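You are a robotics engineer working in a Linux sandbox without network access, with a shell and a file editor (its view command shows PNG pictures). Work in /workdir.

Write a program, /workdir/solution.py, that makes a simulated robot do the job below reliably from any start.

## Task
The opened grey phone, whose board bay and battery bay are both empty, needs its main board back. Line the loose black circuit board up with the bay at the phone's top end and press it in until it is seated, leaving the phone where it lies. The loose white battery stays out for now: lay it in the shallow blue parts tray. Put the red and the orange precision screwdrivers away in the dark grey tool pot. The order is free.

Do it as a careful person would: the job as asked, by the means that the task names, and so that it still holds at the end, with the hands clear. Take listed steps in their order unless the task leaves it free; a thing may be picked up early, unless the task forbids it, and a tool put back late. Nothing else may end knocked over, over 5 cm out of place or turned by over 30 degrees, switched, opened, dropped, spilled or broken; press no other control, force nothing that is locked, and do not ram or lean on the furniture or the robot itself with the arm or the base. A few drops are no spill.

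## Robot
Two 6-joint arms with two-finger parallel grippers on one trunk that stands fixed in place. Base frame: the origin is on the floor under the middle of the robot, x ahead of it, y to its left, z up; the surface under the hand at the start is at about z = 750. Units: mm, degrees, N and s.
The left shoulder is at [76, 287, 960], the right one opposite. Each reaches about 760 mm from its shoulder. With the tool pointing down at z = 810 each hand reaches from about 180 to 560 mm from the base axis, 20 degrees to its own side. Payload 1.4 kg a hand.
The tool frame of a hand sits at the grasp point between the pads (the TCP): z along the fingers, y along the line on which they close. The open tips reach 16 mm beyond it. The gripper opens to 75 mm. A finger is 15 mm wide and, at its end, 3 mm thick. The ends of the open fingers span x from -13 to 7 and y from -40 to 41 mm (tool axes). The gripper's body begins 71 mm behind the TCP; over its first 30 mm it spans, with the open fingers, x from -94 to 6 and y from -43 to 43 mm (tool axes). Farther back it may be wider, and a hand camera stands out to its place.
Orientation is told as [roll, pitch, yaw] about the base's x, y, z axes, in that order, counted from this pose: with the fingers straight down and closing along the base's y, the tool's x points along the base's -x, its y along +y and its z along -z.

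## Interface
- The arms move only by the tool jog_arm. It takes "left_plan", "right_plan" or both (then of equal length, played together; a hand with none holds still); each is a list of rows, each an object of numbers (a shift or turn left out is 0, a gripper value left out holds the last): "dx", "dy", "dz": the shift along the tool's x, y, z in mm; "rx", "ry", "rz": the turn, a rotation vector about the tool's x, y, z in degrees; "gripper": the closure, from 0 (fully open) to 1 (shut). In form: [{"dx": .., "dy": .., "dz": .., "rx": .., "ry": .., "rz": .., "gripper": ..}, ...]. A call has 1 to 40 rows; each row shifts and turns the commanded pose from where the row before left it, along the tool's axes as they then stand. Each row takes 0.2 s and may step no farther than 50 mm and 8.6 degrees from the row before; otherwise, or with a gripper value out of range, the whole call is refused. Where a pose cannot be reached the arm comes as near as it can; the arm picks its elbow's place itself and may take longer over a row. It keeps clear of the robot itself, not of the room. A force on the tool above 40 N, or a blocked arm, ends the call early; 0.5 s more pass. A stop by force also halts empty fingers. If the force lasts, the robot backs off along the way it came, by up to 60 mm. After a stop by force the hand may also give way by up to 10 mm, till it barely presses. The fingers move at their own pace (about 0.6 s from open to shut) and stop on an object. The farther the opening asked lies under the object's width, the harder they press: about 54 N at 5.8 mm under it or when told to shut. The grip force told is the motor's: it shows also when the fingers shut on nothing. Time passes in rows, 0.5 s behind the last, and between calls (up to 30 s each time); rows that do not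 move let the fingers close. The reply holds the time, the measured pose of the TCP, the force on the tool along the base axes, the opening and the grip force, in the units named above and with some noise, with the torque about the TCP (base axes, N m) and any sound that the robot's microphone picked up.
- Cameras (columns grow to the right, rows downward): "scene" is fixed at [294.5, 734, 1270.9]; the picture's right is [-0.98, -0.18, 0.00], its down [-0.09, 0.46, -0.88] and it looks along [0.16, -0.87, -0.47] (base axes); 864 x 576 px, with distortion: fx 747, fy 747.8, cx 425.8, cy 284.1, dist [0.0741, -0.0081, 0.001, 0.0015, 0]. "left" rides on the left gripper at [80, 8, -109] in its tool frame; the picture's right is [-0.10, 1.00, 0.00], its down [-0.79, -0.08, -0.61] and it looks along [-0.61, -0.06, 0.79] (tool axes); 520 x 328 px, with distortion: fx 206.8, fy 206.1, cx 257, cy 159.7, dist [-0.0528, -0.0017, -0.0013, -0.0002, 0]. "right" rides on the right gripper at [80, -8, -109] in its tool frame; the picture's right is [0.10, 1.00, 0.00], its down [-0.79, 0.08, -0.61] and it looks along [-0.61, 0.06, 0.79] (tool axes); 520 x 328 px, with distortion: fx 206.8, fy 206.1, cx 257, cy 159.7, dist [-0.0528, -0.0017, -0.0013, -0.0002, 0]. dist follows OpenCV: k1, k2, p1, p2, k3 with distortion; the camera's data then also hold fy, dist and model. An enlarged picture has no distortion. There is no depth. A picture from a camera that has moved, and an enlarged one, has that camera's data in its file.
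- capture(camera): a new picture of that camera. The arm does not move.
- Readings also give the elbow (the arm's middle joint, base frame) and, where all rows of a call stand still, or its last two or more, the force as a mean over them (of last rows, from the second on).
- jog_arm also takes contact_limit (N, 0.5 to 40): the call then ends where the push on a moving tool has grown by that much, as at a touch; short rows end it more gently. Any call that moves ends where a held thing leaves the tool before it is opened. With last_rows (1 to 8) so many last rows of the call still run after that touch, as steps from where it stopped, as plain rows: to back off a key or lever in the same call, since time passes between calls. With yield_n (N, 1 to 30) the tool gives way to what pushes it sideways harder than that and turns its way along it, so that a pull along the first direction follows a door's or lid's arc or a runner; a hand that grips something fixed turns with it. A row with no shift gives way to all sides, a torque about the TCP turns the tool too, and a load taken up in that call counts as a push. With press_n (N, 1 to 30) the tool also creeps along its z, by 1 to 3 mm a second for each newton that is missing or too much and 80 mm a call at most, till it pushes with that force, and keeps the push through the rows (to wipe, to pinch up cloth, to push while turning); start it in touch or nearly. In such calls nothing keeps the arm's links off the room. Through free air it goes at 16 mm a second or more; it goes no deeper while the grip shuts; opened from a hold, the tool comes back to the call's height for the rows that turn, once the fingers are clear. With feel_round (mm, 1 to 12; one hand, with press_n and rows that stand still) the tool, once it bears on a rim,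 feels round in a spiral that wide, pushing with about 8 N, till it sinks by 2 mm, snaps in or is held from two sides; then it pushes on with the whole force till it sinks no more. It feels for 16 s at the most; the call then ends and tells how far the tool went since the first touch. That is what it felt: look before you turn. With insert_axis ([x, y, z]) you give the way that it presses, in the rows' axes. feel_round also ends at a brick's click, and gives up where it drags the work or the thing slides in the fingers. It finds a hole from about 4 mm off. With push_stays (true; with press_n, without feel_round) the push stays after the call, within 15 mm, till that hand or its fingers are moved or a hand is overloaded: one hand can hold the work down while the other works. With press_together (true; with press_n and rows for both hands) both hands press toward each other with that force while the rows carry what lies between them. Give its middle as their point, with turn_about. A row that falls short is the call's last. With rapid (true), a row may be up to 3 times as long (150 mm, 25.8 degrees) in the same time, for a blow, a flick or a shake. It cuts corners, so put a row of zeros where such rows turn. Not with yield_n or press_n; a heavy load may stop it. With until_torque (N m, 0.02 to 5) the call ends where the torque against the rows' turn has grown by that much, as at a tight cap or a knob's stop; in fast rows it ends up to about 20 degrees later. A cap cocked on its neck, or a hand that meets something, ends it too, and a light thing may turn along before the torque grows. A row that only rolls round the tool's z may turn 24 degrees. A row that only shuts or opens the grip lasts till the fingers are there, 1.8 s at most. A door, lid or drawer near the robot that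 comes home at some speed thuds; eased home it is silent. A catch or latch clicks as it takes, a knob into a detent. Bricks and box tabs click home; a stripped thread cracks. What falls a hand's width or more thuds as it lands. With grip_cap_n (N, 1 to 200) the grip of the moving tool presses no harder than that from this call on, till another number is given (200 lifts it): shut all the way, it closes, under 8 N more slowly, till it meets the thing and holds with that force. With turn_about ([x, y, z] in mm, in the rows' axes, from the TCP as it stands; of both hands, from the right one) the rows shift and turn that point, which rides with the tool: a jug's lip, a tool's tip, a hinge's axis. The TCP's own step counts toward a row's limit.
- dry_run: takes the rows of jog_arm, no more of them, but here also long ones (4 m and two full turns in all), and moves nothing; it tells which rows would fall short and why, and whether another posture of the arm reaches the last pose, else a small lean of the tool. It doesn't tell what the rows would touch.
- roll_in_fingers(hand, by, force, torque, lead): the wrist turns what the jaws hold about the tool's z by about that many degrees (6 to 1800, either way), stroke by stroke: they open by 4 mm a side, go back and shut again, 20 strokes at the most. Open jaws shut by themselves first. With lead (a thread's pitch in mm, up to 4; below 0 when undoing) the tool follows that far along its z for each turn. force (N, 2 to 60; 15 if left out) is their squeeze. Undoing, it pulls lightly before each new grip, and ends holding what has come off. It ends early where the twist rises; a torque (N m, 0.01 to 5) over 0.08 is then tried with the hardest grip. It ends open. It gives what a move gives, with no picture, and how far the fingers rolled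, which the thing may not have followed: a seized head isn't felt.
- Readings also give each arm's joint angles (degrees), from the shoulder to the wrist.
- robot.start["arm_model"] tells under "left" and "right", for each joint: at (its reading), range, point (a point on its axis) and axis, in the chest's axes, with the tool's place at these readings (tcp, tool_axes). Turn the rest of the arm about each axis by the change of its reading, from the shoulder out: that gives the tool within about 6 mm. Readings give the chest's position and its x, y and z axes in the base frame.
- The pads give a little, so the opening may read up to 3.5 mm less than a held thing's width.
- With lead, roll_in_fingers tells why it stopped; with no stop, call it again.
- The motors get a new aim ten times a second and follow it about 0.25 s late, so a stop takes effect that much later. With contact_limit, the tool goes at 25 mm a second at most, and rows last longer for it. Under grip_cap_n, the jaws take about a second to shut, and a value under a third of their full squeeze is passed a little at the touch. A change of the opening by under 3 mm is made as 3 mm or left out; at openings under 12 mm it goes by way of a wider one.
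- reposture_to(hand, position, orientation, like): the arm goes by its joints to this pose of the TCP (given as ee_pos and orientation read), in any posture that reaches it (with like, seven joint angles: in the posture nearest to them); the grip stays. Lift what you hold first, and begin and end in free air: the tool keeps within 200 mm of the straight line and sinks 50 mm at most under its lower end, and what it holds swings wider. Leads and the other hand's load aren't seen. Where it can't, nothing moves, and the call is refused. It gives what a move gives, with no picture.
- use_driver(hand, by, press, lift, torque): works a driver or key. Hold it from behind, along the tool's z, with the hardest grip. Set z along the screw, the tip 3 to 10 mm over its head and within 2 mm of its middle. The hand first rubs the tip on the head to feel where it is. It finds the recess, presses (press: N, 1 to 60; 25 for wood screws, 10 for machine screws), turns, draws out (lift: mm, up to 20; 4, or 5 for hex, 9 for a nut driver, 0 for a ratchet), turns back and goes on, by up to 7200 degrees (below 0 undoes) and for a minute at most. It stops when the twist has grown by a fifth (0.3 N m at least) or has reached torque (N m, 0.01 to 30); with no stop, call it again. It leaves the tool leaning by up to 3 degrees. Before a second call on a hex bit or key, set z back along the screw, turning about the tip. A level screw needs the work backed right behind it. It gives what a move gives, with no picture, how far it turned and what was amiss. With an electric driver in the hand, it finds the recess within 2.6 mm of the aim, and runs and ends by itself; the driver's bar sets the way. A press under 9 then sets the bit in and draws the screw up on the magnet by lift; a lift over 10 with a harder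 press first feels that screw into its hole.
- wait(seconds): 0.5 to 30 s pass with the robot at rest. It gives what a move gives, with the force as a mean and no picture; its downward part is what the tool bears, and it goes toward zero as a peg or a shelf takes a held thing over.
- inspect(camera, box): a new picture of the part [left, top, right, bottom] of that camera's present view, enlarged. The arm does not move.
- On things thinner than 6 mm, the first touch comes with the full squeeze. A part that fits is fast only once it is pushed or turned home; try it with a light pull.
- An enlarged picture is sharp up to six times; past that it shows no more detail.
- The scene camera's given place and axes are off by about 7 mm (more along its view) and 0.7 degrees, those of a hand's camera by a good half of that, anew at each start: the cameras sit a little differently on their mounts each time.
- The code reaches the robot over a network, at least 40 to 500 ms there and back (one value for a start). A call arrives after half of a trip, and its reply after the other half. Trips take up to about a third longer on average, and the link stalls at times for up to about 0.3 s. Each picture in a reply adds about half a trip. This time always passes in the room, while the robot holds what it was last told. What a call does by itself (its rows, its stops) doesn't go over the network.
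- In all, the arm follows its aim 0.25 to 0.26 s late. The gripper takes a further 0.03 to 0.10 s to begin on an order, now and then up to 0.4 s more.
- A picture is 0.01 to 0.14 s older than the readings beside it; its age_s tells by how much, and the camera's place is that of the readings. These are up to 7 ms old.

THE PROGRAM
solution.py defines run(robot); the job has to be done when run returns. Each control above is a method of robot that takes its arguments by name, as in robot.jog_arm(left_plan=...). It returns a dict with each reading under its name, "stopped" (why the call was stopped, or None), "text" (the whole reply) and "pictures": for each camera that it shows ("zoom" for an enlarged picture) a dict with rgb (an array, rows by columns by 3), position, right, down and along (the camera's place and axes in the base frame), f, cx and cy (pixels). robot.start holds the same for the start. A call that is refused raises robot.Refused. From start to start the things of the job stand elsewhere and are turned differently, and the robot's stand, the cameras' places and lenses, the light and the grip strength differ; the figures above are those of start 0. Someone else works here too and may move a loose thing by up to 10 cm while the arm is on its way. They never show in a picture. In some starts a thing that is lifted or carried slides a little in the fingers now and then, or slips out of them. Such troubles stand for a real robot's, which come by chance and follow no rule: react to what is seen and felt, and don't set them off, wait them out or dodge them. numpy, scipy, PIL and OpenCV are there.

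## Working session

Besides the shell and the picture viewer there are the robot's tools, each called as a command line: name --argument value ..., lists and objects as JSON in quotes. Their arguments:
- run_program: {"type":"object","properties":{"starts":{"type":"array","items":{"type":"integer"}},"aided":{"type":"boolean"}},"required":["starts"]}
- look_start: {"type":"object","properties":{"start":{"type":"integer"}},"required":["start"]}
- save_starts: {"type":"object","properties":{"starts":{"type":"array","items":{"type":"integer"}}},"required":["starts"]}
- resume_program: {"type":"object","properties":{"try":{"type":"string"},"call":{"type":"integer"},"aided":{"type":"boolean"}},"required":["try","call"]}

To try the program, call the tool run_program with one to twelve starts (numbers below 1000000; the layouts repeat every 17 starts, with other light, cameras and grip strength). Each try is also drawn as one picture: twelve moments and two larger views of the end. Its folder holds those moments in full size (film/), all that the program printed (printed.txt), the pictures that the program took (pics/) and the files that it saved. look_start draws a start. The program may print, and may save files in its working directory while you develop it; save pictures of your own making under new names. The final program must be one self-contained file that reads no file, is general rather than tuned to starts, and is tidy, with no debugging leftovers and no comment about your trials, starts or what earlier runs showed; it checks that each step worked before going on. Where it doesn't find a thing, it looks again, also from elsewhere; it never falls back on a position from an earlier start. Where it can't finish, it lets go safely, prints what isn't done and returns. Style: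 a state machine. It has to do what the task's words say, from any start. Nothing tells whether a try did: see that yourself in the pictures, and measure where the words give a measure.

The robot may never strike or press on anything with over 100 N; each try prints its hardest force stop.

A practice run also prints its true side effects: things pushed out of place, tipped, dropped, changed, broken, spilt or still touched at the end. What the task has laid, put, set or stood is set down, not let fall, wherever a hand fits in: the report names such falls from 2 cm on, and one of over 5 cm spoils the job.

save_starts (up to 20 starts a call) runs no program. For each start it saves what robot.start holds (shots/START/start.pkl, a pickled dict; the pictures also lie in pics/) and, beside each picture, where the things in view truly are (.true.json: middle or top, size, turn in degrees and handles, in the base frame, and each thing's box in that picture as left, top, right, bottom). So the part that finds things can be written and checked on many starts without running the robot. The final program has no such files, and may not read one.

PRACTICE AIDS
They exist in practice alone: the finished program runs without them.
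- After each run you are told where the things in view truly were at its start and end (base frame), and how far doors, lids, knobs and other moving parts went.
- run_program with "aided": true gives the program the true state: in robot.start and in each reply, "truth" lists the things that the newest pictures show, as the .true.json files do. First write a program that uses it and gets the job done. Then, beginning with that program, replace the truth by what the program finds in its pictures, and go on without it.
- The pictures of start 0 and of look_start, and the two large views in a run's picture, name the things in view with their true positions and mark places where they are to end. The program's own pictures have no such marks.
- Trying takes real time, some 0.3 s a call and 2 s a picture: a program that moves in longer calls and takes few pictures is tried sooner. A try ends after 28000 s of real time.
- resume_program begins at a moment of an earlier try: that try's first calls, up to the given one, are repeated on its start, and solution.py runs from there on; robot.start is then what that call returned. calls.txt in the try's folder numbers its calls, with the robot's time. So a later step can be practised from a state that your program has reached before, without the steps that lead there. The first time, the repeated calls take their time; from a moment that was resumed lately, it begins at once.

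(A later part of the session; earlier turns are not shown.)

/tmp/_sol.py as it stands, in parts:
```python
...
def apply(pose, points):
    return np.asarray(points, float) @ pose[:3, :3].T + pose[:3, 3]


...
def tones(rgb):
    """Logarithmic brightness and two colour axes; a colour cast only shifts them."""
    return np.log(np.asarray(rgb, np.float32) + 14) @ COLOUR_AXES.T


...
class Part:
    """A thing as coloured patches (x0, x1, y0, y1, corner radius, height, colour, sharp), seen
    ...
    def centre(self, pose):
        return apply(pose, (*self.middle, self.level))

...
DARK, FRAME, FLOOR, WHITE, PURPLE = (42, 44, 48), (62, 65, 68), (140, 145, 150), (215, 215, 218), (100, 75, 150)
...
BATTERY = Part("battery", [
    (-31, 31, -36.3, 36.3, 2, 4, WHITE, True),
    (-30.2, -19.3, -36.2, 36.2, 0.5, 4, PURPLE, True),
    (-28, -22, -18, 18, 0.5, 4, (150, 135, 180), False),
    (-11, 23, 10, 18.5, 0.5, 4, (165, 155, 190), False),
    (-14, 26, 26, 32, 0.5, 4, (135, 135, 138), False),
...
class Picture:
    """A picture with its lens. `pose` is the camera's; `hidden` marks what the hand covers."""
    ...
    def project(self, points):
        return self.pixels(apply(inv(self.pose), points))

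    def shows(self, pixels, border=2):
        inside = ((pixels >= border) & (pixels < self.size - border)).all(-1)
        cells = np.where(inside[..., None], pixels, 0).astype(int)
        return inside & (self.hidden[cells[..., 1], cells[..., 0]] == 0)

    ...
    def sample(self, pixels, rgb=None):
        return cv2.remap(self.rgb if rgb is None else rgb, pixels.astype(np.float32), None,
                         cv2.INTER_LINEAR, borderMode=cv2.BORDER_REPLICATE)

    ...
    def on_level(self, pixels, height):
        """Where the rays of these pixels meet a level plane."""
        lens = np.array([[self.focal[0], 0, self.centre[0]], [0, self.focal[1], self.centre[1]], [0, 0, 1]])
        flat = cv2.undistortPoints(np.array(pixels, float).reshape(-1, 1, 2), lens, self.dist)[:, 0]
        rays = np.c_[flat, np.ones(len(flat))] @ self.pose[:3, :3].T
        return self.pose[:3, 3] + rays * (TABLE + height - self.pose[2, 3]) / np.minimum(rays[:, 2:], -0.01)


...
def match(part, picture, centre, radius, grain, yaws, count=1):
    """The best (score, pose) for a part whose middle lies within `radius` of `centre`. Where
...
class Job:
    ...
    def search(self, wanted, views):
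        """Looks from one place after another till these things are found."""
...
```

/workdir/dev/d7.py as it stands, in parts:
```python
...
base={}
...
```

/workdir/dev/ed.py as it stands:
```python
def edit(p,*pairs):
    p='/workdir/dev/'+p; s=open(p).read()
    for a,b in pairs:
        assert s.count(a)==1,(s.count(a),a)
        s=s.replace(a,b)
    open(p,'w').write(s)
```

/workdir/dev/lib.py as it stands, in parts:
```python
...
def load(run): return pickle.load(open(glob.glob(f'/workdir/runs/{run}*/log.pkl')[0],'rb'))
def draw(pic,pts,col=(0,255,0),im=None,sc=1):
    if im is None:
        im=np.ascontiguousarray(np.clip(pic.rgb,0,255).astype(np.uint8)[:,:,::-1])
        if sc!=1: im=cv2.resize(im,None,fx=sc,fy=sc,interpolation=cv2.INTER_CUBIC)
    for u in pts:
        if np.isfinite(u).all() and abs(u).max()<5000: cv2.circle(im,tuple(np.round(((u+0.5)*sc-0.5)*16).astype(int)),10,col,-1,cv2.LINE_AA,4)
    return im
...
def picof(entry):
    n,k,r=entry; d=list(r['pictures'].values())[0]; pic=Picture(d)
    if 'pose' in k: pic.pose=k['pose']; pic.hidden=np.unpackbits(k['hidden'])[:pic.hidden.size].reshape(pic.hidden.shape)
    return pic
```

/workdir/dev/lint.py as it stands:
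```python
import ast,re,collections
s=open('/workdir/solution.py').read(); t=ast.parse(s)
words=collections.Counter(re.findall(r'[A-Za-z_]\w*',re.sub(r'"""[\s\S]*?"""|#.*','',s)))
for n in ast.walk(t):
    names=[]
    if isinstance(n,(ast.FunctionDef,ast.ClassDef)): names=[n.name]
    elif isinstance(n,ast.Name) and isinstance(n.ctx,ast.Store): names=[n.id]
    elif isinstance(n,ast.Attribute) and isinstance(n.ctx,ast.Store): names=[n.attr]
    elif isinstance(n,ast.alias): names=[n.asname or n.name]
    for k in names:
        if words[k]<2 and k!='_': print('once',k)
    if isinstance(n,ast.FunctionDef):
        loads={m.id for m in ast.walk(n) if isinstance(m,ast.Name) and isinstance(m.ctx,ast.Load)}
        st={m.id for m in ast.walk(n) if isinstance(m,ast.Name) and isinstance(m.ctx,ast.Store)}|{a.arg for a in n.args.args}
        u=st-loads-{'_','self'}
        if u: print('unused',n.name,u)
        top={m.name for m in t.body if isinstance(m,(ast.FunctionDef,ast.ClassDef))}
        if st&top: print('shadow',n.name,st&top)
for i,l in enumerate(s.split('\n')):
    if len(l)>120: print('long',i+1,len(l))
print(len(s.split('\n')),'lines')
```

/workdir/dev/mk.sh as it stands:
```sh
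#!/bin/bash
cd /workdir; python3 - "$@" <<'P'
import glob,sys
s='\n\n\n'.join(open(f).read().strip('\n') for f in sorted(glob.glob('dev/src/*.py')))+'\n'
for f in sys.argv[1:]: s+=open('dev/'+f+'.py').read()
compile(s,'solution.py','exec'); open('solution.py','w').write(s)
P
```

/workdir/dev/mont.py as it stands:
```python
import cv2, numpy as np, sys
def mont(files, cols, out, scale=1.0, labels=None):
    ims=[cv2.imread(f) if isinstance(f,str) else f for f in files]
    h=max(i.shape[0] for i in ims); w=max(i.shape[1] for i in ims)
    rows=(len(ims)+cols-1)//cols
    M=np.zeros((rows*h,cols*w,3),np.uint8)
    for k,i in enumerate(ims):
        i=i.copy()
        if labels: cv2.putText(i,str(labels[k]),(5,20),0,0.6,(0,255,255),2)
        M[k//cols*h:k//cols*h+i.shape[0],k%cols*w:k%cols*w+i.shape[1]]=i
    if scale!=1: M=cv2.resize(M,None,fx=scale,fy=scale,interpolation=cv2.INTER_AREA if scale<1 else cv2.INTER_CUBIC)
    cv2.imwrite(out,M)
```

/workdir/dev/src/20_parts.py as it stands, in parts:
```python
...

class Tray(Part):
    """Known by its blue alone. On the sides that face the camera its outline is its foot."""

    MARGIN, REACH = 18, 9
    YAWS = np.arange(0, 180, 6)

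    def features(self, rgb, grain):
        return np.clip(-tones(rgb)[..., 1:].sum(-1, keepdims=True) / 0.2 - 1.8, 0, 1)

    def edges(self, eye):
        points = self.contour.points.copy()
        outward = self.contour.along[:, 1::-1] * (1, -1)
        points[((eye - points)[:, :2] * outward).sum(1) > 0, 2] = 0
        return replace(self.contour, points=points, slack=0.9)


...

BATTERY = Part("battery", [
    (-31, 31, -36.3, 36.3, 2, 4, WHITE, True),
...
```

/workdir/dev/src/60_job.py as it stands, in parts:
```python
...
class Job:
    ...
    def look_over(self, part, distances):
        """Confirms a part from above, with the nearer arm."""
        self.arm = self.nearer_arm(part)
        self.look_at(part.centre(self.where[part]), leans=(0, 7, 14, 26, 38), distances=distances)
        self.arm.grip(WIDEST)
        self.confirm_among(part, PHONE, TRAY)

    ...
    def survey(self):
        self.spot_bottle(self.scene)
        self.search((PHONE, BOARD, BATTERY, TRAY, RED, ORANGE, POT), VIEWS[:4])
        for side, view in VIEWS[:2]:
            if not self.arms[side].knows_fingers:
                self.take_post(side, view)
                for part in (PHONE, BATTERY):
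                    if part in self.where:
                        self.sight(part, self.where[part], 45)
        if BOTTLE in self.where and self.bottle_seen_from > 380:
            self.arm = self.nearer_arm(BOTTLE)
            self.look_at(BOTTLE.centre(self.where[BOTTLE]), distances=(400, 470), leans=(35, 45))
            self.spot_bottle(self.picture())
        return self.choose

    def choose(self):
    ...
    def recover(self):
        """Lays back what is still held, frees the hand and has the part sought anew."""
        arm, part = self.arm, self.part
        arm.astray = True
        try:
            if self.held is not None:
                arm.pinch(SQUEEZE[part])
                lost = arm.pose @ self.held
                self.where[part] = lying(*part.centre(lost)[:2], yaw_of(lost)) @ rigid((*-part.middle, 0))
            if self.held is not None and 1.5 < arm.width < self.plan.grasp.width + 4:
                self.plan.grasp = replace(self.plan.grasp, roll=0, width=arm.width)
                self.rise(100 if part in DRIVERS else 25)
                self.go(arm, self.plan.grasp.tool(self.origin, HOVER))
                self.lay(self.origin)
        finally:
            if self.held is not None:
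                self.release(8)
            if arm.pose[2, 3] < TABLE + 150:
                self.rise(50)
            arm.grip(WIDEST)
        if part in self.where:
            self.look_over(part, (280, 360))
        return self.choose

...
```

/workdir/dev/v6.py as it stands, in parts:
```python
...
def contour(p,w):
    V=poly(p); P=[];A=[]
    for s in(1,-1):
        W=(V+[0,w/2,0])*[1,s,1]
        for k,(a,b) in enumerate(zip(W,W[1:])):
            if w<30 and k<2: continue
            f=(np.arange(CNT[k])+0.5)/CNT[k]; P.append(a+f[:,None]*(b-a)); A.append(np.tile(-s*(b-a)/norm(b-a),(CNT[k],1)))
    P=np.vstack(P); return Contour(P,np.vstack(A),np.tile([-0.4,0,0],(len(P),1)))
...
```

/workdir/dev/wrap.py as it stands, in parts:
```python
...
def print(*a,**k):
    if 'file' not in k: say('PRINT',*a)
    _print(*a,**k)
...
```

View /workdir/view/a.png

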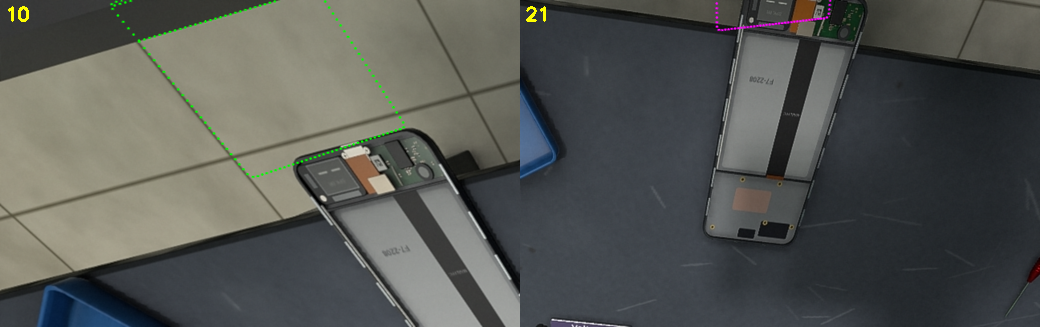

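```bash
cd /workdir/dev && cat > t_purple.py <<'E'
from lib import *
def purple(pic,pose):
    def tone(x0,x1):
        pts=np.array([(x,y,4) for x in np.linspace(x0,x1,7) for y in np.linspace(-33,33,23)])
        px=pic.project(apply(pose,pts)); sh=pic.shows(px)
        if sh.sum()<10: return np.full(3,np.nan)
        return np.median(tones(pic.sample(px[None])[0])[sh],0)
    return tone(-29,-20.5),tone(-15,28)
T=[];F=[]
for f in sorted(glob.glob('/workdir/runs/*/log.pkl')):
    try: L=pickle.load(open(f,'rb'))
    except Exception as e: continue
    for i,e in enumerate(L):
        k=e[1]
        if k.get('thing')!='battery' or not e[2].get('pictures') or 'hidden' not in k or 'guess' not in k: continue
        pic=picof(e); run=f.split('/')[3]
        tr=[t for x in L[:i+1] for t in x[2].get('truth',[]) if 'white phone' in t['name'] and 'goal' not in t['name'] and 'centre' in t]
        if k.get('found') is not None: pose=k['found']; m=-1
        else:
            r=match(BATTERY,pic,BATTERY.centre(k['guess'])[:2],15,1.5,BATTERY.YAWS)
            if not r: continue
            m,pose=r[0]
        err=norm(BATTERY.centre(pose)[:2]-tr[-1]['centre'][:2]) if tr else (0 if m<0 else 999)
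        a,b=purple(pic,pose)
        (T if err<60 and m<0 else F).append((run,i+1,round(m,2),int(err),a,b))
print(len(T),len(F))
D=np.array([t[4]-t[5] for t in T]); print('true band-body',np.nanpercentile(D,[0,2,50,98,100],axis=0))
for t in sorted(T,key=lambda t:-(t[4]-t[5])[2])[:6]: print('T',*t)
D=np.array([t[4]-t[5] for t in F]); print('false',np.nanpercentile(D,[0,2,50,98,100],axis=0))
for t in sorted(F,key=lambda t:np.nan_to_num((t[4]-t[5])[2]))[:14]: print('F',*t)
print([t for t in F if '314' in t[0]])
print(tones(PURPLE)-tones(WHITE))
E
python3 t_purple.py
```

```text
71 21
true band-body [[-0.54 -0.06 -0.37]
 [-0.51 -0.05 -0.36]
 [-0.36  0.16 -0.32]
 [ 0.02  0.19 -0.01]
 [ 0.02  0.2   0.  ]]
T 036_start310 28 -1 31 [ 3.26 -0.    0.05] [ 3.28 -0.    0.05]
T 041_start72 29 -1 28 [3.19 0.01 0.04] [3.21 0.02 0.05]
T 022_start56 8 -1 23 [ 3.18  0.04 -0.06] [ 3.32 -0.06 -0.05]
T 041_start208 29 -1 28 [ 3.24 -0.02  0.03] [3.24 0.01 0.06]
T 041_start106 27 -1 27 [ 3.28 -0.01  0.03] [3.26 0.02 0.05]
T 022_start51 8 -1 12 [3.18 0.14 0.06] [3.33 0.03 0.09]
false [[-0.49 -0.08 -0.22]
 [-0.49 -0.08 -0.2 ]
 [-0.43 -0.02 -0.05]
 [-0.14 -0.   -0.03]
 [-0.13 -0.   -0.03]]
F 043_start314 8 0.44 247 [ 2.69 -0.06 -0.09] [3.1  0.02 0.14]
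F 041_start104 8 0.34 161 [ 2.9  -0.06 -0.07] [3.35 0.   0.04]
F 043_start314 10 -1 297 [ 2.52 -0.01  0.06] [3.01 0.02 0.12]
F 041_start208 8 0.39 457 [2.85 0.01 0.04] [2.98 0.02 0.09]
F 041_start72 8 0.4 459 [2.52 0.04 0.1 ] [2.96 0.05 0.15]
F 041_start55 9 0.36 461 [ 2.48 -0.02  0.05] [ 2.91 -0.01  0.1 ]
F 041_start72 9 0.42 459 [2.55 0.03 0.1 ] [2.97 0.05 0.15]
F 041_start106 8 0.37 456 [2.74 0.11 0.17] [2.91 0.13 0.22]
F 041_start106 10 0.34 455 [2.49 0.12 0.24] [2.99 0.13 0.28]
F 036_start310 8 0.38 448 [2.72 0.06 0.12] [2.93 0.06 0.15]
F 041_start72 10 0.33 454 [2.51 0.03 0.17] [2.98 0.05 0.2 ]
F 019_start43 8 0.36 102 [nan nan nan] [3.34 0.02 0.04]
F 036_start310 9 0.36 114 [nan nan nan] [3.26 0.08 0.13]
F 036_start310 10 0.37 449 [nan nan nan] [3.08 0.08 0.21]
[('043_start314', 8, 0.44, 247, array([ 2.69, -0.06, -0.09], dtype=float32), array([3.1 , 0.02, 0.14], dtype=float32)), ('043_start314', 9, 0.38, 255, array([nan, nan, nan]), array([3.3 , 0.03, 0.05], dtype=float32)), ('043_start314', 10, -1, 297, array([ 2.52, -0.01,  0.06], dtype=float32), array([3.01, 0.02, 0.12], dtype=float32)), ('043_start314', 21, 0.21, 288, array([nan, nan, nan]), array([2.67, 0.  , 0.1 ], dtype=float32))]
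[-0.4   0.25 -0.47]
```

```bash
cd /workdir/dev && cat > /tmp/v.py <<'E'
import sys; sys.path.insert(0,'/workdir/dev')
from lib import *
ims=[];lab=[]
for run,i in (('036_start310',28),('041_start72',29),('022_start56',8),('022_start51',8),('043_start314',8),('041_start104',8)):
    e=load(run)[i-1]; pic=picof(e); p=e[1].get('found')
    im=draw(pic,[] if p is None else pic.project(apply(p,BATTERY.contour.points)))
    ims.append(im); lab.append(run[4:]+':%d'%i)
mont(ims,3,'/workdir/view/a.png',1,lab)
E
python3 /tmp/v.py
```

```text
(no output)
```

View /workdir/view/a.png

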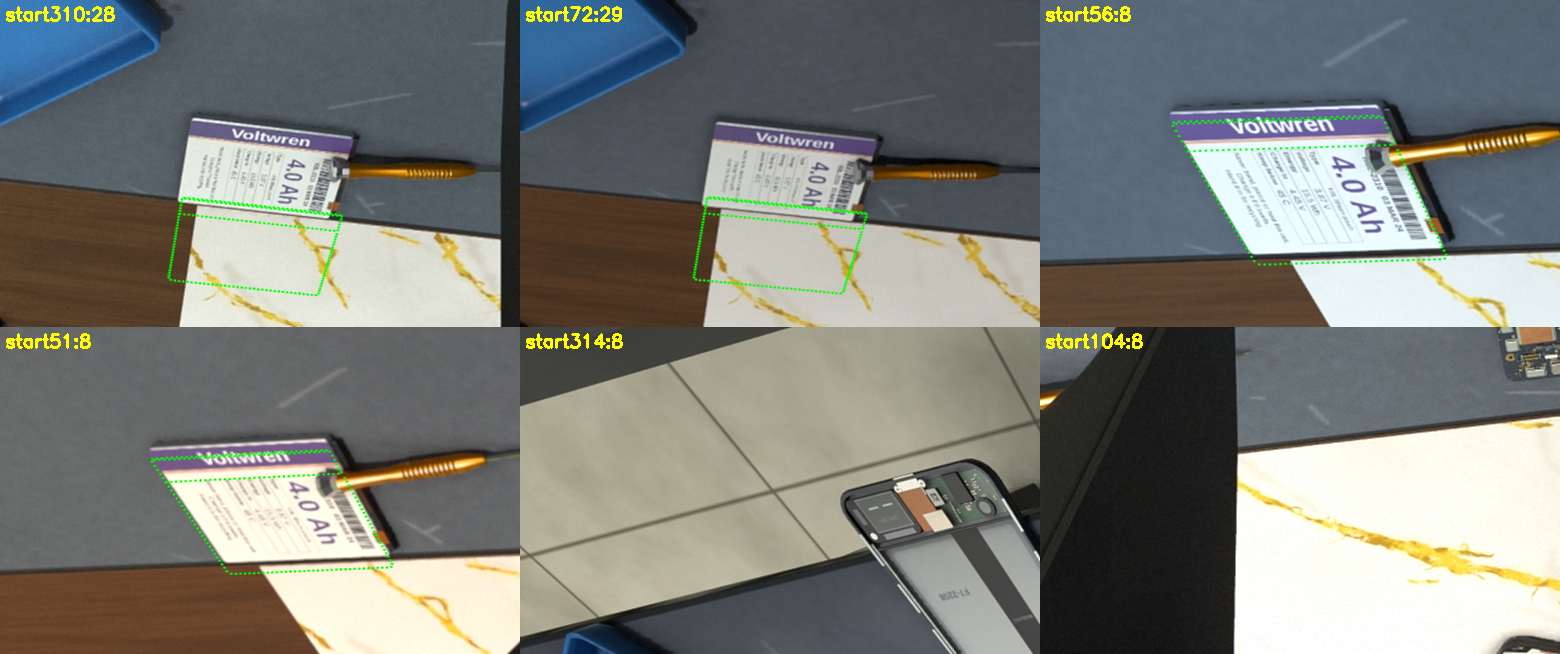

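```bash
cd /workdir/dev && cat > mk_batt.py <<'E'
from lib import *
Z=[];W=[]
for f in sorted(glob.glob('/workdir/runs/*/log.pkl')):
    try: L=pickle.load(open(f,'rb'))
    except Exception as e: continue
    run=f.split('/')[3]; tr=None; nw=0
    for i,e in enumerate(L):
        for t in e[2].get('truth',[]):
            if 'white phone' in t['name'] and 'goal' not in t['name'] and 'centre' in t: tr=t
        k=e[1]
        if not e[2].get('pictures') or 'hidden' not in k: continue
        pic=picof(e); pic.rgb=pic.rgb.astype(np.uint8); d=dict(pic.__dict__)
        if k.get('thing')=='battery' and 'guess' in k: Z.append((run,i+1,d,k['guess'],k.get('found'),tr and tr['centre']))
        elif e[0]=='capture' and i<40 and nw<3: nw+=1; W.append((run,i+1,d,tr and tr['centre']))
pickle.dump((Z,W),open('/tmp/batt.pkl','wb')); print(len(Z),len(W))
E
python3 mk_batt.py; cat > t_batt.py <<'E'
from lib import *
from multiprocessing import Pool
Z,W=pickle.load(open('/tmp/batt.pkl','rb'))
def P_(d):
    p=Picture.__new__(Picture); p.__dict__.update(d); p.rgb=p.rgb.astype(np.float32); return p
def purple(pic,pose):
    def tone(x0,x1):
        pts=np.array([(x,y,4) for x in np.linspace(x0,x1,7) for y in np.linspace(-33,33,23)])
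        px=pic.project(apply(pose,pts)); sh=pic.shows(px)
        if sh.sum()<10: return np.full(3,np.nan)
        return np.mean(tones(pic.sample(px[None])[0])[sh],0)
    d=tone(-29,-20.5)-tone(-15,28); return d[1]>0.04 and d[2]<-0.1
def variant(name):
    p=copy.copy(BATTERY); base=Part.features
    def f(rgb,grain):
        im=base(p,rgb,grain)
        if name=='cur': return im
        if name[0]=='w': return im*np.float32([float(x) for x in name[1:].split(',')])
        t=tones(rgb); rg=t[...,1]; bg=t[...,1]/2-t[...,2]
        k,lo=[float(x) for x in name[1:].split(',')]
        pur=np.clip(np.minimum(rg+lo,0.5*bg),0,0.2)
        return np.dstack([im[...,0],k*pur]).astype(np.float32)
    p.features=f; return p
def one(a):
    name,kind,j=a; p=variant(name)
    if kind=='z':
        run,i,d,guess,found,tr=Z[j]; pic=P_(d); r=match(p,pic,BATTERY.centre(guess)[:2],60,1.5,p.YAWS,3)
    else:
        run,i,d,tr=W[j]; pic=P_(d); r=match(p,pic,pic.on_level(pic.centre*(1,0.6),0)[0,:2],300,2.5,p.YAWS,3)
    t=[s for s,q in r if purple(pic,q) and tr and norm(BATTERY.centre(q)[:2]-tr[:2])<75]; f=[s for s,q in r if s not in t]
    return (run,i,max(t,default=np.nan),max(f,default=0))
if __name__=='__main__':
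    cv2.setNumThreads(1)
    with Pool(os.cpu_count()) as pool:
        for name in sys.argv[1:]:
            for kind,n in (('z',len(Z)),('w',len(W))):
                R=pool.map(one,[(name,kind,j) for j in range(n)]); A=np.array([r[2:] for r in R])
                print(name,kind,'true n',np.isfinite(A[:,0]).sum(),np.nanpercentile(A[:,0],[0,5,25,50]),'false',np.percentile(A[:,1],[50,90,98,100]),'true<false',(A[:,0]<A[:,1]).sum(),flush=True)
                pickle.dump(R,open(f'/tmp/R_{name}_{kind}.pkl','wb'))
E
nproc; time python3 t_batt.py cur w1,3,1.5 p5,0.05 p8,0.05
```

```text
92 55
2
cur z true n 71 [0.44 0.47 0.56 0.63] false [0.29 0.41 0.46 0.51] true<false 0
cur w true n 33 [0.49 0.52 0.58 0.63] false [0.51 0.57 0.57 0.6 ] true<false 2
w1,3,1.5 z true n 71 [0.35 0.38 0.49 0.59] false [0.24 0.33 0.38 0.42] true<false 0
w1,3,1.5 w true n 34 [0.4  0.42 0.47 0.53] false [0.41 0.47 0.49 0.49] true<false 2
p5,0.05 z true n 71 [0.66 0.69 0.76 0.81] false [0.25 0.58 0.61 0.65] true<false 0
p5,0.05 w true n 36 [0.52 0.53 0.61 0.69] false [0.5  0.59 0.62 0.66] true<false 0
p8,0.05 z true n 72 [0.29 0.7  0.79 0.84] false [0.27 0.71 0.72 0.77] true<false 2
p8,0.05 w true n 36 [0.49 0.51 0.6  0.69] false [0.57 0.68 0.71 0.75] true<false 3
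real	2m17.326s
user	4m25.459s
sys	0m1.858s
```

```bash
cd /workdir/dev && cat > /tmp/v.py <<'E'
import sys; sys.path.insert(0,'/workdir/dev')
from t_batt import *
name=sys.argv[1]; p=variant(name); ims=[];lab=[]
for kind,S in (('z',Z),('w',W)):
    R=pickle.load(open(f'/tmp/R_{name}_{kind}.pkl','rb'))
    print(kind,'false where no true in picture:',sorted([round(r[3],2) for r in R if not np.isfinite(r[2])])[::-1])
    order=sorted(range(len(R)),key=lambda j:-R[j][3])
    for j in order[:3]+[j for j in order if not np.isfinite(R[j][2])][:3]:
        pic=P_(S[j][2])
        r=match(p,pic,BATTERY.centre(S[j][3])[:2],60,1.5,p.YAWS,3) if kind=='z' else match(p,pic,pic.on_level(pic.centre*(1,0.6),0)[0,:2],300,2.5,p.YAWS,3)
        im=None
        for (s,q),c in zip(r,((0,255,0),(0,0,255),(255,0,0))): im=draw(pic,pic.project(apply(q,BATTERY.contour.points)),c,im=im)
        ims.append(im); lab.append(R[j][0][9:]+' '+' '.join('%.2f'%s for s,_ in r))
mont(ims,3,'/workdir/view/a.png',1,lab)
E
python3 /tmp/v.py p5,0.05
```

```text
z false where no true in picture: [0.31, 0.3, 0.3, 0.29, 0.29, 0.29, 0.29, 0.28, 0.28, 0.27, 0.27, 0.27, 0.25, 0.25, 0.25, 0.25, 0.24, 0.24, 0.24, 0.24, 0.2]
w false where no true in picture: [0.56, 0.54, 0.53, 0.52, 0.51, 0.5, 0.49, 0.47, 0.47, 0.41, 0.38, 0.37, 0.36, 0.35, 0.33, 0.32, 0.31, 0.3, 0.3]
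```

View /workdir/view/a.png

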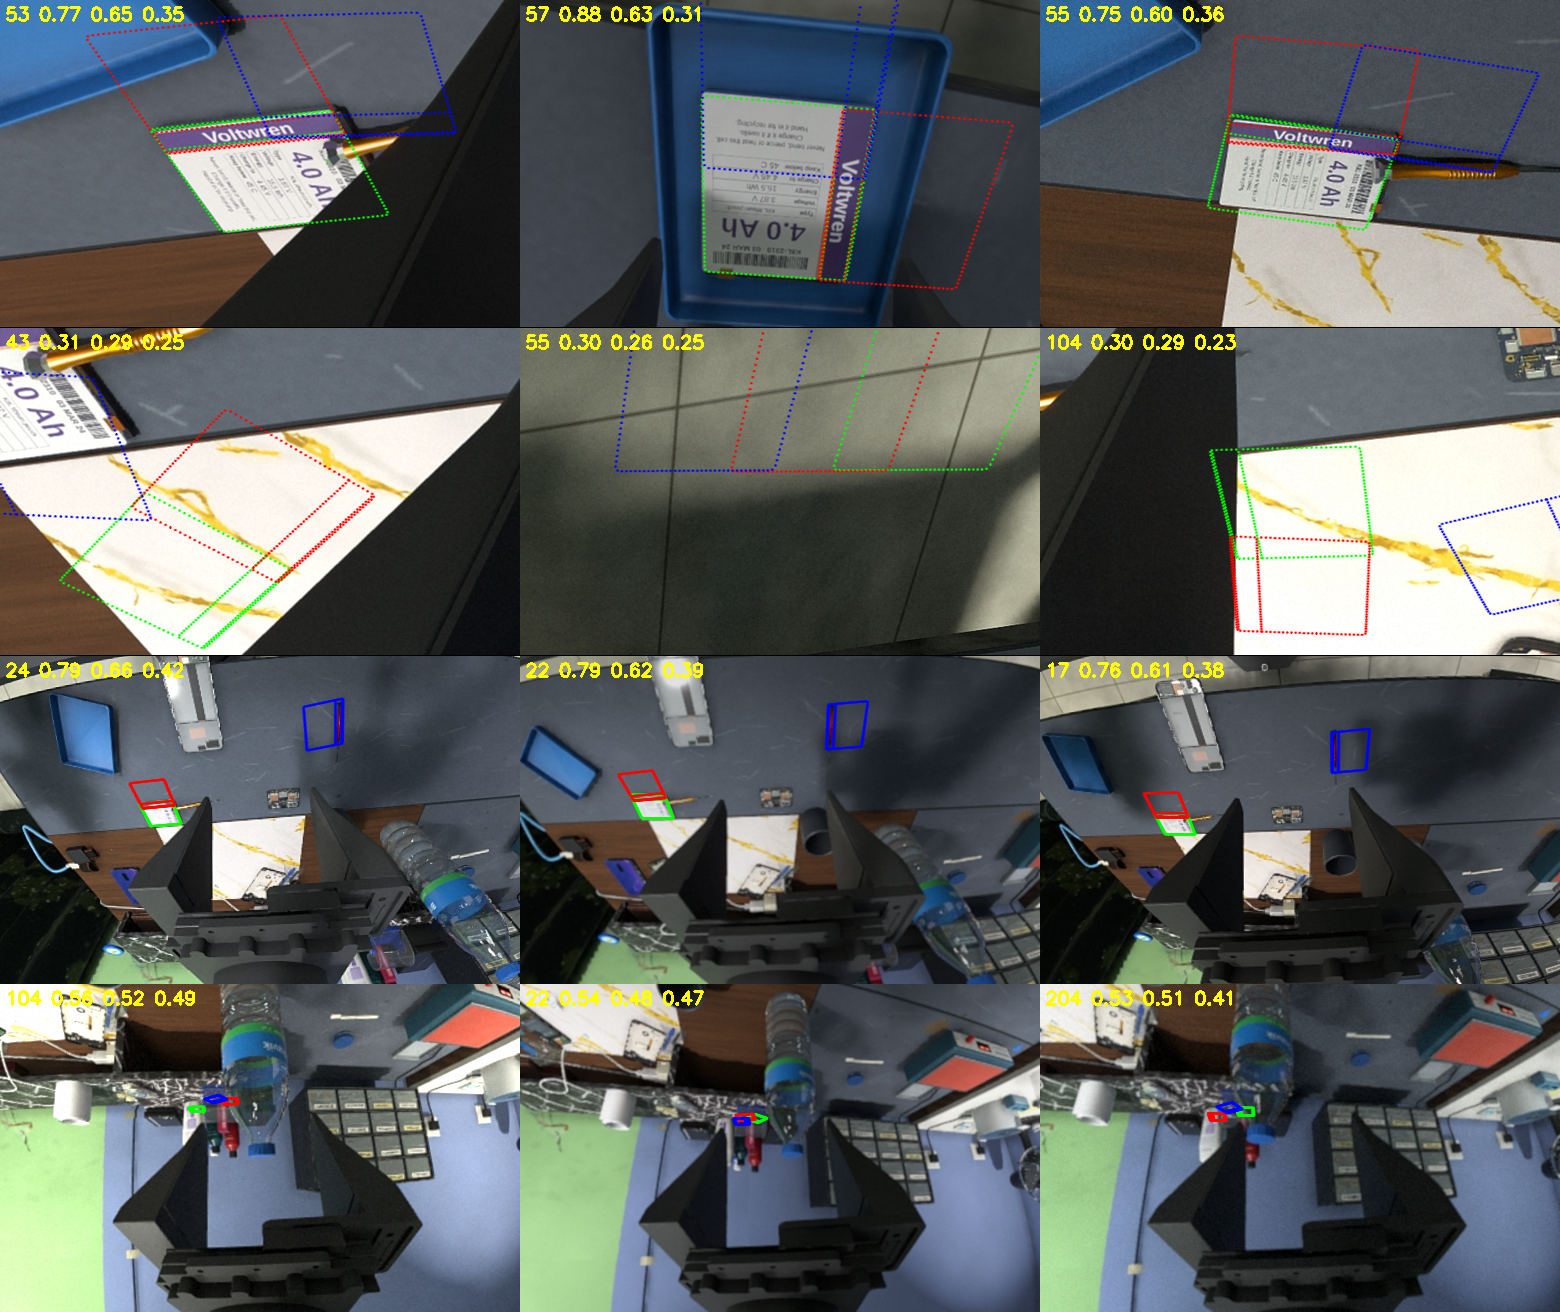

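```bash
cd /workdir/dev && python3 t_batt.py p4,0.05 && python3 - <<'E'
import pickle,numpy as np
for n in ('p4,0.05','p5,0.05'):
  for k in 'zw':
    R=pickle.load(open(f'/tmp/R_{n}_{k}.pkl','rb'))
    print(n,k,'min margin',np.sort([r[2]-r[3] for r in R if np.isfinite(r[2])])[:4].round(2),'no-true max',np.sort([r[3] for r in R if not np.isfinite(r[2])])[-3:].round(2))
E
cd .. && python3 - <<'E'
import glob,re,numpy as np
from collections import defaultdict
NO=defaultdict(list); OK=defaultdict(list)
for f in sorted(glob.glob('runs/0[234]*/dev.txt')):
    if f.split('/')[1][:3]<'022': continue
    wide=False
    for l in open(f):
        if ' wide ' in l: wide=True; continue
        m=re.search(r'sight \w (.*?) (OK|NO) m (-?[\d.]+) (?:sup ([\d.]+) sh ([\d.]+))?',l)
        if m and wide:
            e=re.search(r'err \[(.*?)\]',l); e=np.linalg.norm([float(x) for x in e[1].split()]) if e else -1
            (OK if m[2]=='OK' else NO)[m[1]].append((float(m[3]),float(m[4] or -1),int(e),f.split('/')[1][4:],l.split()[0]))
        if ' NO ' not in l: wide=False
for p in OK:
    A=np.array([r[:3] for r in OK[p]])
    print(p,'OK',len(A),'m',np.percentile(A[:,0],[0,5,50]).round(2),'sup',np.percentile(A[:,1],[0,5,50]).round(2),'worst',sorted(OK[p],key=lambda r:-r[2])[:2])
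    print('    NO',len(NO[p]),sorted(NO[p],reverse=True)[:5])
E
```

```text
p4,0.05 z true n 71 [0.64 0.67 0.76 0.8 ] false [0.26 0.49 0.52 0.56] true<false 0
p4,0.05 w true n 36 [0.53 0.55 0.62 0.69] false [0.45 0.53 0.55 0.6 ] true<false 0
p4,0.05 z min margin [0.15 0.17 0.2  0.2 ] no-true max [0.3  0.31 0.32]
p4,0.05 w min margin [0.13 0.14 0.15 0.15] no-true max [0.5  0.52 0.53]
p5,0.05 z min margin [0.08 0.11 0.13 0.14] no-true max [0.3  0.3  0.31]
p5,0.05 w min margin [0.07 0.07 0.07 0.09] no-true max [0.53 0.54 0.56]
phone OK 79 m [0.4  0.42 0.54] sup [0.76 0.79 0.88] worst [(0.61, 0.9, 23, 'start59', '6'), (0.59, 0.92, 23, 'start212', '6')]
    NO 12 [(0.35, -1.0, -1, 'start224', '50'), (0.3, -1.0, -1, 'start229', '473'), (0.29, -1.0, -1, 'start229', '421'), (0.27, -1.0, -1, 'start229', '370'), (0.25, -1.0, -1, 'start229', '474')]
main board OK 77 m [0.45 0.77 0.8 ] sup [0.65 0.78 0.85] worst [(0.71, 0.81, 23, 'start64', '46'), (0.81, 0.85, 22, 'start212', '7')]
    NO 5 [(0.46, 0.44, -1, 'start50', '64'), (0.38, -1.0, -1, 'start50', '65'), (0.36, -1.0, -1, 'start50', '70'), (0.31, -1.0, -1, 'start50', '71'), (0.31, -1.0, -1, 'start50', '66')]
battery OK 79 m [0.4  0.46 0.55] sup [0.55 0.62 0.79] worst [(0.4, 0.55, 297, 'start314', '10'), (0.53, 0.63, 39, 'start59', '9')]
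    NO 135 [(0.62, 0.55, -1, 'start209', '254'), (0.62, 0.49, -1, 'start209', '311'), (0.61, 0.54, -1, 'start209', '439'), (0.61, 0.53, -1, 'start209', '295'), (0.61, 0.5, -1, 'start209', '398')]
red screwdriver OK 83 m [0.46 0.75 0.88] sup [-1. -1. -1.] worst [(0.75, -1.0, 78, 'start64', '183'), (0.76, -1.0, 39, 'start62', '452')]
    NO 362 [(0.84, -1.0, -1, 'start106', '15'), (0.84, -1.0, -1, 'start106', '14'), (0.79, -1.0, -1, 'start106', '12'), (0.77, -1.0, -1, 'start106', '13'), (0.68, -1.0, -1, 'start63', '368')]
tool pot OK 76 m [0.45 0.51 0.66] sup [0.78 0.8  0.94] worst [(0.72, 0.93, 32, 'start59', '15'), (0.65, 0.91, 27, 'start212', '14')]
    NO 154 [(0.3, -1.0, -1, 'start82', '136'), (0.27, 0.2, -1, 'start220', '25'), (0.26, 0.22, -1, 'start105', '20'), (0.25, 0.18, -1, 'start228', '12'), (0.24, 0.24, -1, 'start228', '12')]
tray OK 77 m [0.55 0.68 0.89] sup [0.6  0.64 0.83] worst [(0.69, 0.9, 41, 'start212', '11'), (0.68, 0.91, 41, 'start229', '11')]
    NO 97 [(0.95, 0.52, -1, 'start79', '11'), (0.91, 0.6, -1, 'start54', '9'), (0.91, 0.5, -1, 'start223', '9'), (0.91, 0.5, -1, 'start104', '10'), (0.91, 0.5, -1, 'start104', '10')]
orange screwdriver OK 94 m [0.47 0.61 0.83] sup [-1. -1. -1.] worst [(0.73, -1.0, 267, 'start65', '249'), (0.56, -1.0, 175, 'start64', '528')]
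    NO 345 [(0.75, -1.0, -1, 'start224', '499'), (0.74, -1.0, -1, 'start224', '284'), (0.73, -1.0, -1, 'start224', '468'), (0.73, -1.0, -1, 'start224', '285'), (0.72, -1.0, -1, 'start224', '531')]
```

```bash
cd /workdir/dev && python3 - <<'E'
from ed import edit
edit('src/20_parts.py',
('''class Tray(Part):''','''class Battery(Part):
    """Known by the purple band beside its white, as white alone is common."""

    NEW = 0.48

    def features(self, rgb, grain):
        _, red, yellow = np.moveaxis(tones(rgb), -1, 0)
        purple = np.clip(np.minimum(red + 0.05, red / 4 - yellow / 2), 0, 0.2)
        return np.dstack([super().features(rgb, grain)[..., 0], 4 * purple])


class Tray(Part):'''),
('BATTERY = Part("battery"','BATTERY = Battery("battery"'))
edit('src/60_job.py',
('''        if part in self.where:
            self.look_over(part, (280, 360))
        return self.choose
''','''        try:
            if part in self.where:
                self.look_over(part, (280, 360))
        except Setback:
            self.where.pop(part, None)
            raise
        return self.choose
'''),
('''frees the hand and has the part sought anew."""''','''frees the hand and looks for the part; one that can't be
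        confirmed is forgotten, and so sought anew."""'''))
E
cat > /tmp/v.py <<'E'
import sys; sys.path.insert(0,'/workdir/dev')
from t_batt import *
out=[]
for run,i,d,guess,found,tr in Z:
    pic=P_(d); r=match(BATTERY,pic,BATTERY.centre(guess)[:2],25,1.5,BATTERY.YAWS)
    if r: out.append((round(r[0][0],2),bool(purple(pic,r[0][1])),found is not None,run[4:],i))
print(sorted(o for o in out if o[1])[:5]); print(sorted(o for o in out if not o[1])[::-1][:8])
E
python3 /tmp/v.py; cd .. && dev/mk.sh && python3 dev/lint.py && dev/mk.sh wrap
```

```text
[(0.64, True, True, 'start310', 257), (0.67, True, True, 'start310', 281), (0.67, True, True, 'start43', 183), (0.67, True, True, 'start53', 231), (0.68, True, True, 'start310', 28)]
[(0.3, False, False, 'start104', 8), (0.29, False, False, 'start55', 8), (0.29, False, False, 'start43', 8), (0.29, False, False, 'start314', 9), (0.29, False, False, 'start208', 9), (0.28, False, False, 'start310', 9), (0.28, False, False, 'start106', 9), (0.27, False, False, 'start72', 9)]
unused edges {'eye'}
unused features {'grain'}
1982 lines
```

run_program --starts '[314,310,209,309]' --aided true

```text
start 314: the program ran to its end; ended at 322 s after 230 calls; force stops 0; side effects: none; picture: runs/044_start314/film.png
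truly, at the start (base frame, mm): red precision screwdriver middle [349.0, 156.0, 754.0], turned -90.0 degrees; grey tool pot middle [602.0, 167.0, 790.0], turned 59.0 degrees; orange precision screwdriver middle [464.0, -121.0, 755.0], turned -8.0 degrees; white phone battery middle [480.0, -199.0, 752.0], turned 0.0 degrees; blue parts tray top [299.0, -297.0, 752.0], turned -63.0 degrees; opened grey phone middle [282.0, -80.0, 753.0], turned -90.0 degrees; loudspeaker module middle [218.0, -100.0, 754.0], turned -90.0 degrees; blue parts tray middle [299.0, -297.0, 758.0], turned -60.0 degrees; blue bottle cap middle [588.0, 329.0, 1061.0], turned -50.0 degrees; large water bottle middle [588.0, 329.0, 907.0], turned -50.0 degrees; black main board middle [469.0, 60.0, 752.0], turned -90.0 degrees; used tissue wad middle [646.0, -151.0, 753.0]
truly, at the end (base frame, mm): red precision screwdriver middle [606.0, 166.0, 796.0], turned 85.0 degrees; grey tool pot middle [603.0, 167.0, 790.0], turned 59.0 degrees; orange precision screwdriver middle [608.0, 174.0, 798.0], turned 119.0 degrees; white phone battery middle [296.0, -298.0, 756.0], turned -150.0 degrees; blue parts tray top [299.0, -297.0, 752.0], turned -63.0 degrees; opened grey phone middle [282.0, -80.0, 753.0], turned -90.0 degrees; blue parts tray middle [299.0, -297.0, 758.0], turned -60.0 degrees; blue bottle cap middle [588.0, 329.0, 1061.0], turned -50.0 degrees; large water bottle middle [588.0, 329.0, 907.0], turned -50.0 degrees; black head mount plate middle [574.0, -445.0, 758.0], turned -86.0 degrees
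truly, parts that move: clear swing hood turns from 0 (shut) to 72 (open) degrees: -0 at the start, -0 to -0 on the way, -0 at the end; watch bracelet end turns from 0 (shut) to 100 (open) degrees: -0 at the start, -0 to -0 on the way, -0 at the end
the main board has snapped into its bay
the red screwdriver stands in the pot
the orange screwdriver stands in the pot
the battery lies flat in the tray
all is done

start 310: the program ran to its end; ended at 440 s after 352 calls; force stops 0; side effects: none; picture: runs/044_start310/film.png
truly, at the start (base frame, mm): red precision screwdriver middle [499.0, 256.0, 754.0], turned -90.0 degrees; grey tool pot middle [734.0, 286.0, 790.0], turned 53.0 degrees; orange precision screwdriver middle [614.0, -21.0, 755.0], turned -8.0 degrees; white phone battery middle [630.0, -99.0, 752.0], turned 0.0 degrees; blue parts tray top [533.0, -227.0, 752.0], turned -140.0 degrees; opened grey phone middle [432.0, 20.0, 753.0], turned -90.0 degrees; loudspeaker module middle [368.0, 0.0, 754.0], turned -90.0 degrees; blue parts tray middle [533.0, -227.0, 758.0], turned -137.0 degrees
truly, at the end (base frame, mm): red precision screwdriver middle [736.0, 288.0, 796.0], turned -34.0 degrees; grey tool pot middle [735.0, 286.0, 790.0], turned 53.0 degrees; orange precision screwdriver middle [739.0, 298.0, 799.0], turned -25.0 degrees; white phone battery middle [535.0, -232.0, 756.0], turned -47.0 degrees; blue parts tray top [535.0, -229.0, 752.0], turned -140.0 degrees; opened grey phone middle [432.0, 20.0, 753.0], turned -90.0 degrees
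truly, parts that move: grey phone power key slides from 0 (shut) to 1 (open) mm: -0 at the start, -0 to -0 on the way, -0 at the end; clear swing hood turns from 0 (shut) to 72 (open) degrees: -0 at the start, -0 to -0 on the way, -0 at the end; watch bracelet end turns from 0 (shut) to 100 (open) degrees: -0 at the start, -0 to -0 on the way, -0 at the end
the main board has snapped into its bay
the red screwdriver stands in the pot
the orange screwdriver stands in the pot
the battery lies flat in the tray
all is done

start 209: the program ran to its end; ended at 435 s after 288 calls; force stops 0; side effects: none; picture: runs/044_start209/film.png
truly, at the start (base frame, mm): red precision screwdriver middle [299.0, 256.0, 754.0], turned -90.0 degrees; grey tool pot middle [480.0, 243.0, 790.0], turned -172.0 degrees; orange precision screwdriver middle [414.0, -21.0, 755.0], turned -8.0 degrees; white phone battery middle [430.0, -99.0, 752.0], turned 0.0 degrees; blue parts tray top [324.0, -246.0, 752.0], turned -146.0 degrees; opened grey phone middle [232.0, 20.0, 753.0], turned -90.0 degrees; black main board middle [419.0, 160.0, 752.0], turned -90.0 degrees; loudspeaker module middle [168.0, 0.0, 754.0], turned -90.0 degrees; blue parts tray middle [324.0, -246.0, 758.0], turned -142.0 degrees; blue bottle cap middle [538.0, 429.0, 1061.0], turned -50.0 degrees; large water bottle middle [538.0, 429.0, 907.0], turned -50.0 degrees; short side strap middle [522.0, -309.0, 757.0]; used tissue wad middle [596.0, -51.0, 753.0]; steel wristwatch middle [732.0, 212.0, 899.0], turned -62.0 degrees; black head mount plate middle [524.0, -345.0, 758.0], turned -86.0 degrees
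truly, at the end (base frame, mm): red precision screwdriver middle [482.0, 238.0, 796.0], turned -47.0 degrees; grey tool pot middle [480.0, 243.0, 790.0], turned -172.0 degrees; white phone battery middle [328.0, -246.0, 756.0], turned -52.0 degrees; blue parts tray top [324.0, -246.0, 752.0], turned -146.0 degrees; opened grey phone middle [232.0, 20.0, 753.0], turned -90.0 degrees; blue bottle cap middle [538.0, 429.0, 1061.0], turned -50.0 degrees; large water bottle middle [538.0, 429.0, 907.0], turned -50.0 degrees; blue parts tray middle [324.0, -246.0, 758.0], turned -142.0 degrees; black head mount plate middle [524.0, -345.0, 758.0], turned -86.0 degrees; light blue taped cable middle [536.0, -503.0, 713.0]
truly, parts that move: clear swing hood turns from 0 (shut) to 72 (open) degrees: -0 at the start, -0 to -0 on the way, -0 at the end; watch bracelet end turns from 0 (shut) to 100 (open) degrees: -0 at the start, -0 to -0 on the way, -0 at the end
line_up: stopped in row 8 (left hand): the held thing left the tool; the commanded pose is now the measured one
take: stopped in row 1 (left hand): the held thing left the tool; the commanded pose is now the measured one
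take: stopped in row 2 (left hand): the held thing left the tool; the commanded pose is now the measured one
the red screwdriver stands in the pot
the orange screwdriver stands in the pot
the battery lies flat in the tray
the main board has snapped into its bay
all is done

start 309: the program ran to its end; ended at 371 s after 247 calls; force stops 0; side effects: none; picture: runs/044_start309/film.png
truly, at the start (base frame, mm): red precision screwdriver middle [299.0, 306.0, 754.0], turned -90.0 degrees; grey tool pot middle [485.0, 334.0, 790.0], turned 55.0 degrees; orange precision screwdriver middle [414.0, 29.0, 755.0], turned -8.0 degrees; white phone battery middle [430.0, -49.0, 752.0], turned 0.0 degrees; blue parts tray top [399.0, -137.0, 752.0], turned -4.0 degrees; opened grey phone middle [232.0, 70.0, 753.0], turned -90.0 degrees; black main board middle [419.0, 210.0, 752.0], turned -90.0 degrees; loudspeaker module middle [168.0, 50.0, 754.0], turned -90.0 degrees; blue parts tray middle [399.0, -137.0, 758.0], turned 0.0 degrees; blue bottle cap middle [538.0, 479.0, 1061.0], turned -50.0 degrees; large water bottle middle [538.0, 479.0, 907.0], turned -50.0 degrees; short side strap middle [522.0, -259.0, 757.0]; steel wristwatch middle [732.0, 262.0, 899.0], turned -62.0 degrees; used tissue wad middle [596.0, -1.0, 753.0]; black head mount plate middle [524.0, -295.0, 758.0], turned -86.0 degrees; small black screwdriver middle [654.0, 243.0, 753.0], turned 58.0 degrees
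truly, at the end (base frame, mm): red precision screwdriver middle [489.0, 331.0, 796.0], turned -16.0 degrees; grey tool pot middle [486.0, 334.0, 790.0], turned 55.0 degrees; orange precision screwdriver middle [486.0, 343.0, 796.0], turned -57.0 degrees; white phone battery middle [399.0, -146.0, 756.0], turned -90.0 degrees; blue parts tray top [398.0, -144.0, 752.0], turned -4.0 degrees; opened grey phone middle [232.0, 70.0, 753.0], turned -90.0 degrees; blue bottle cap middle [538.0, 479.0, 1061.0], turned -50.0 degrees; large water bottle middle [538.0, 479.0, 907.0], turned -50.0 degrees; light blue taped cable middle [536.0, -453.0, 713.0]
truly, parts that move: clear swing hood turns from 0 (shut) to 72 (open) degrees: -0 at the start, -0 to -0 on the way, -0 at the end; black phone power key slides from 0 (shut) to 1 (open) mm: -0 at the start, -0 to -0 on the way, -0 at the end; blue phone power key slides from 0 (shut) to 1 (open) mm: -0 at the start, -0 to -0 on the way, -0 at the end
the main board has snapped into its bay
the red screwdriver stands in the pot
the orange screwdriver stands in the pot
take: the battery is not in the fingers
the battery lies flat in the tray
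all is done
```

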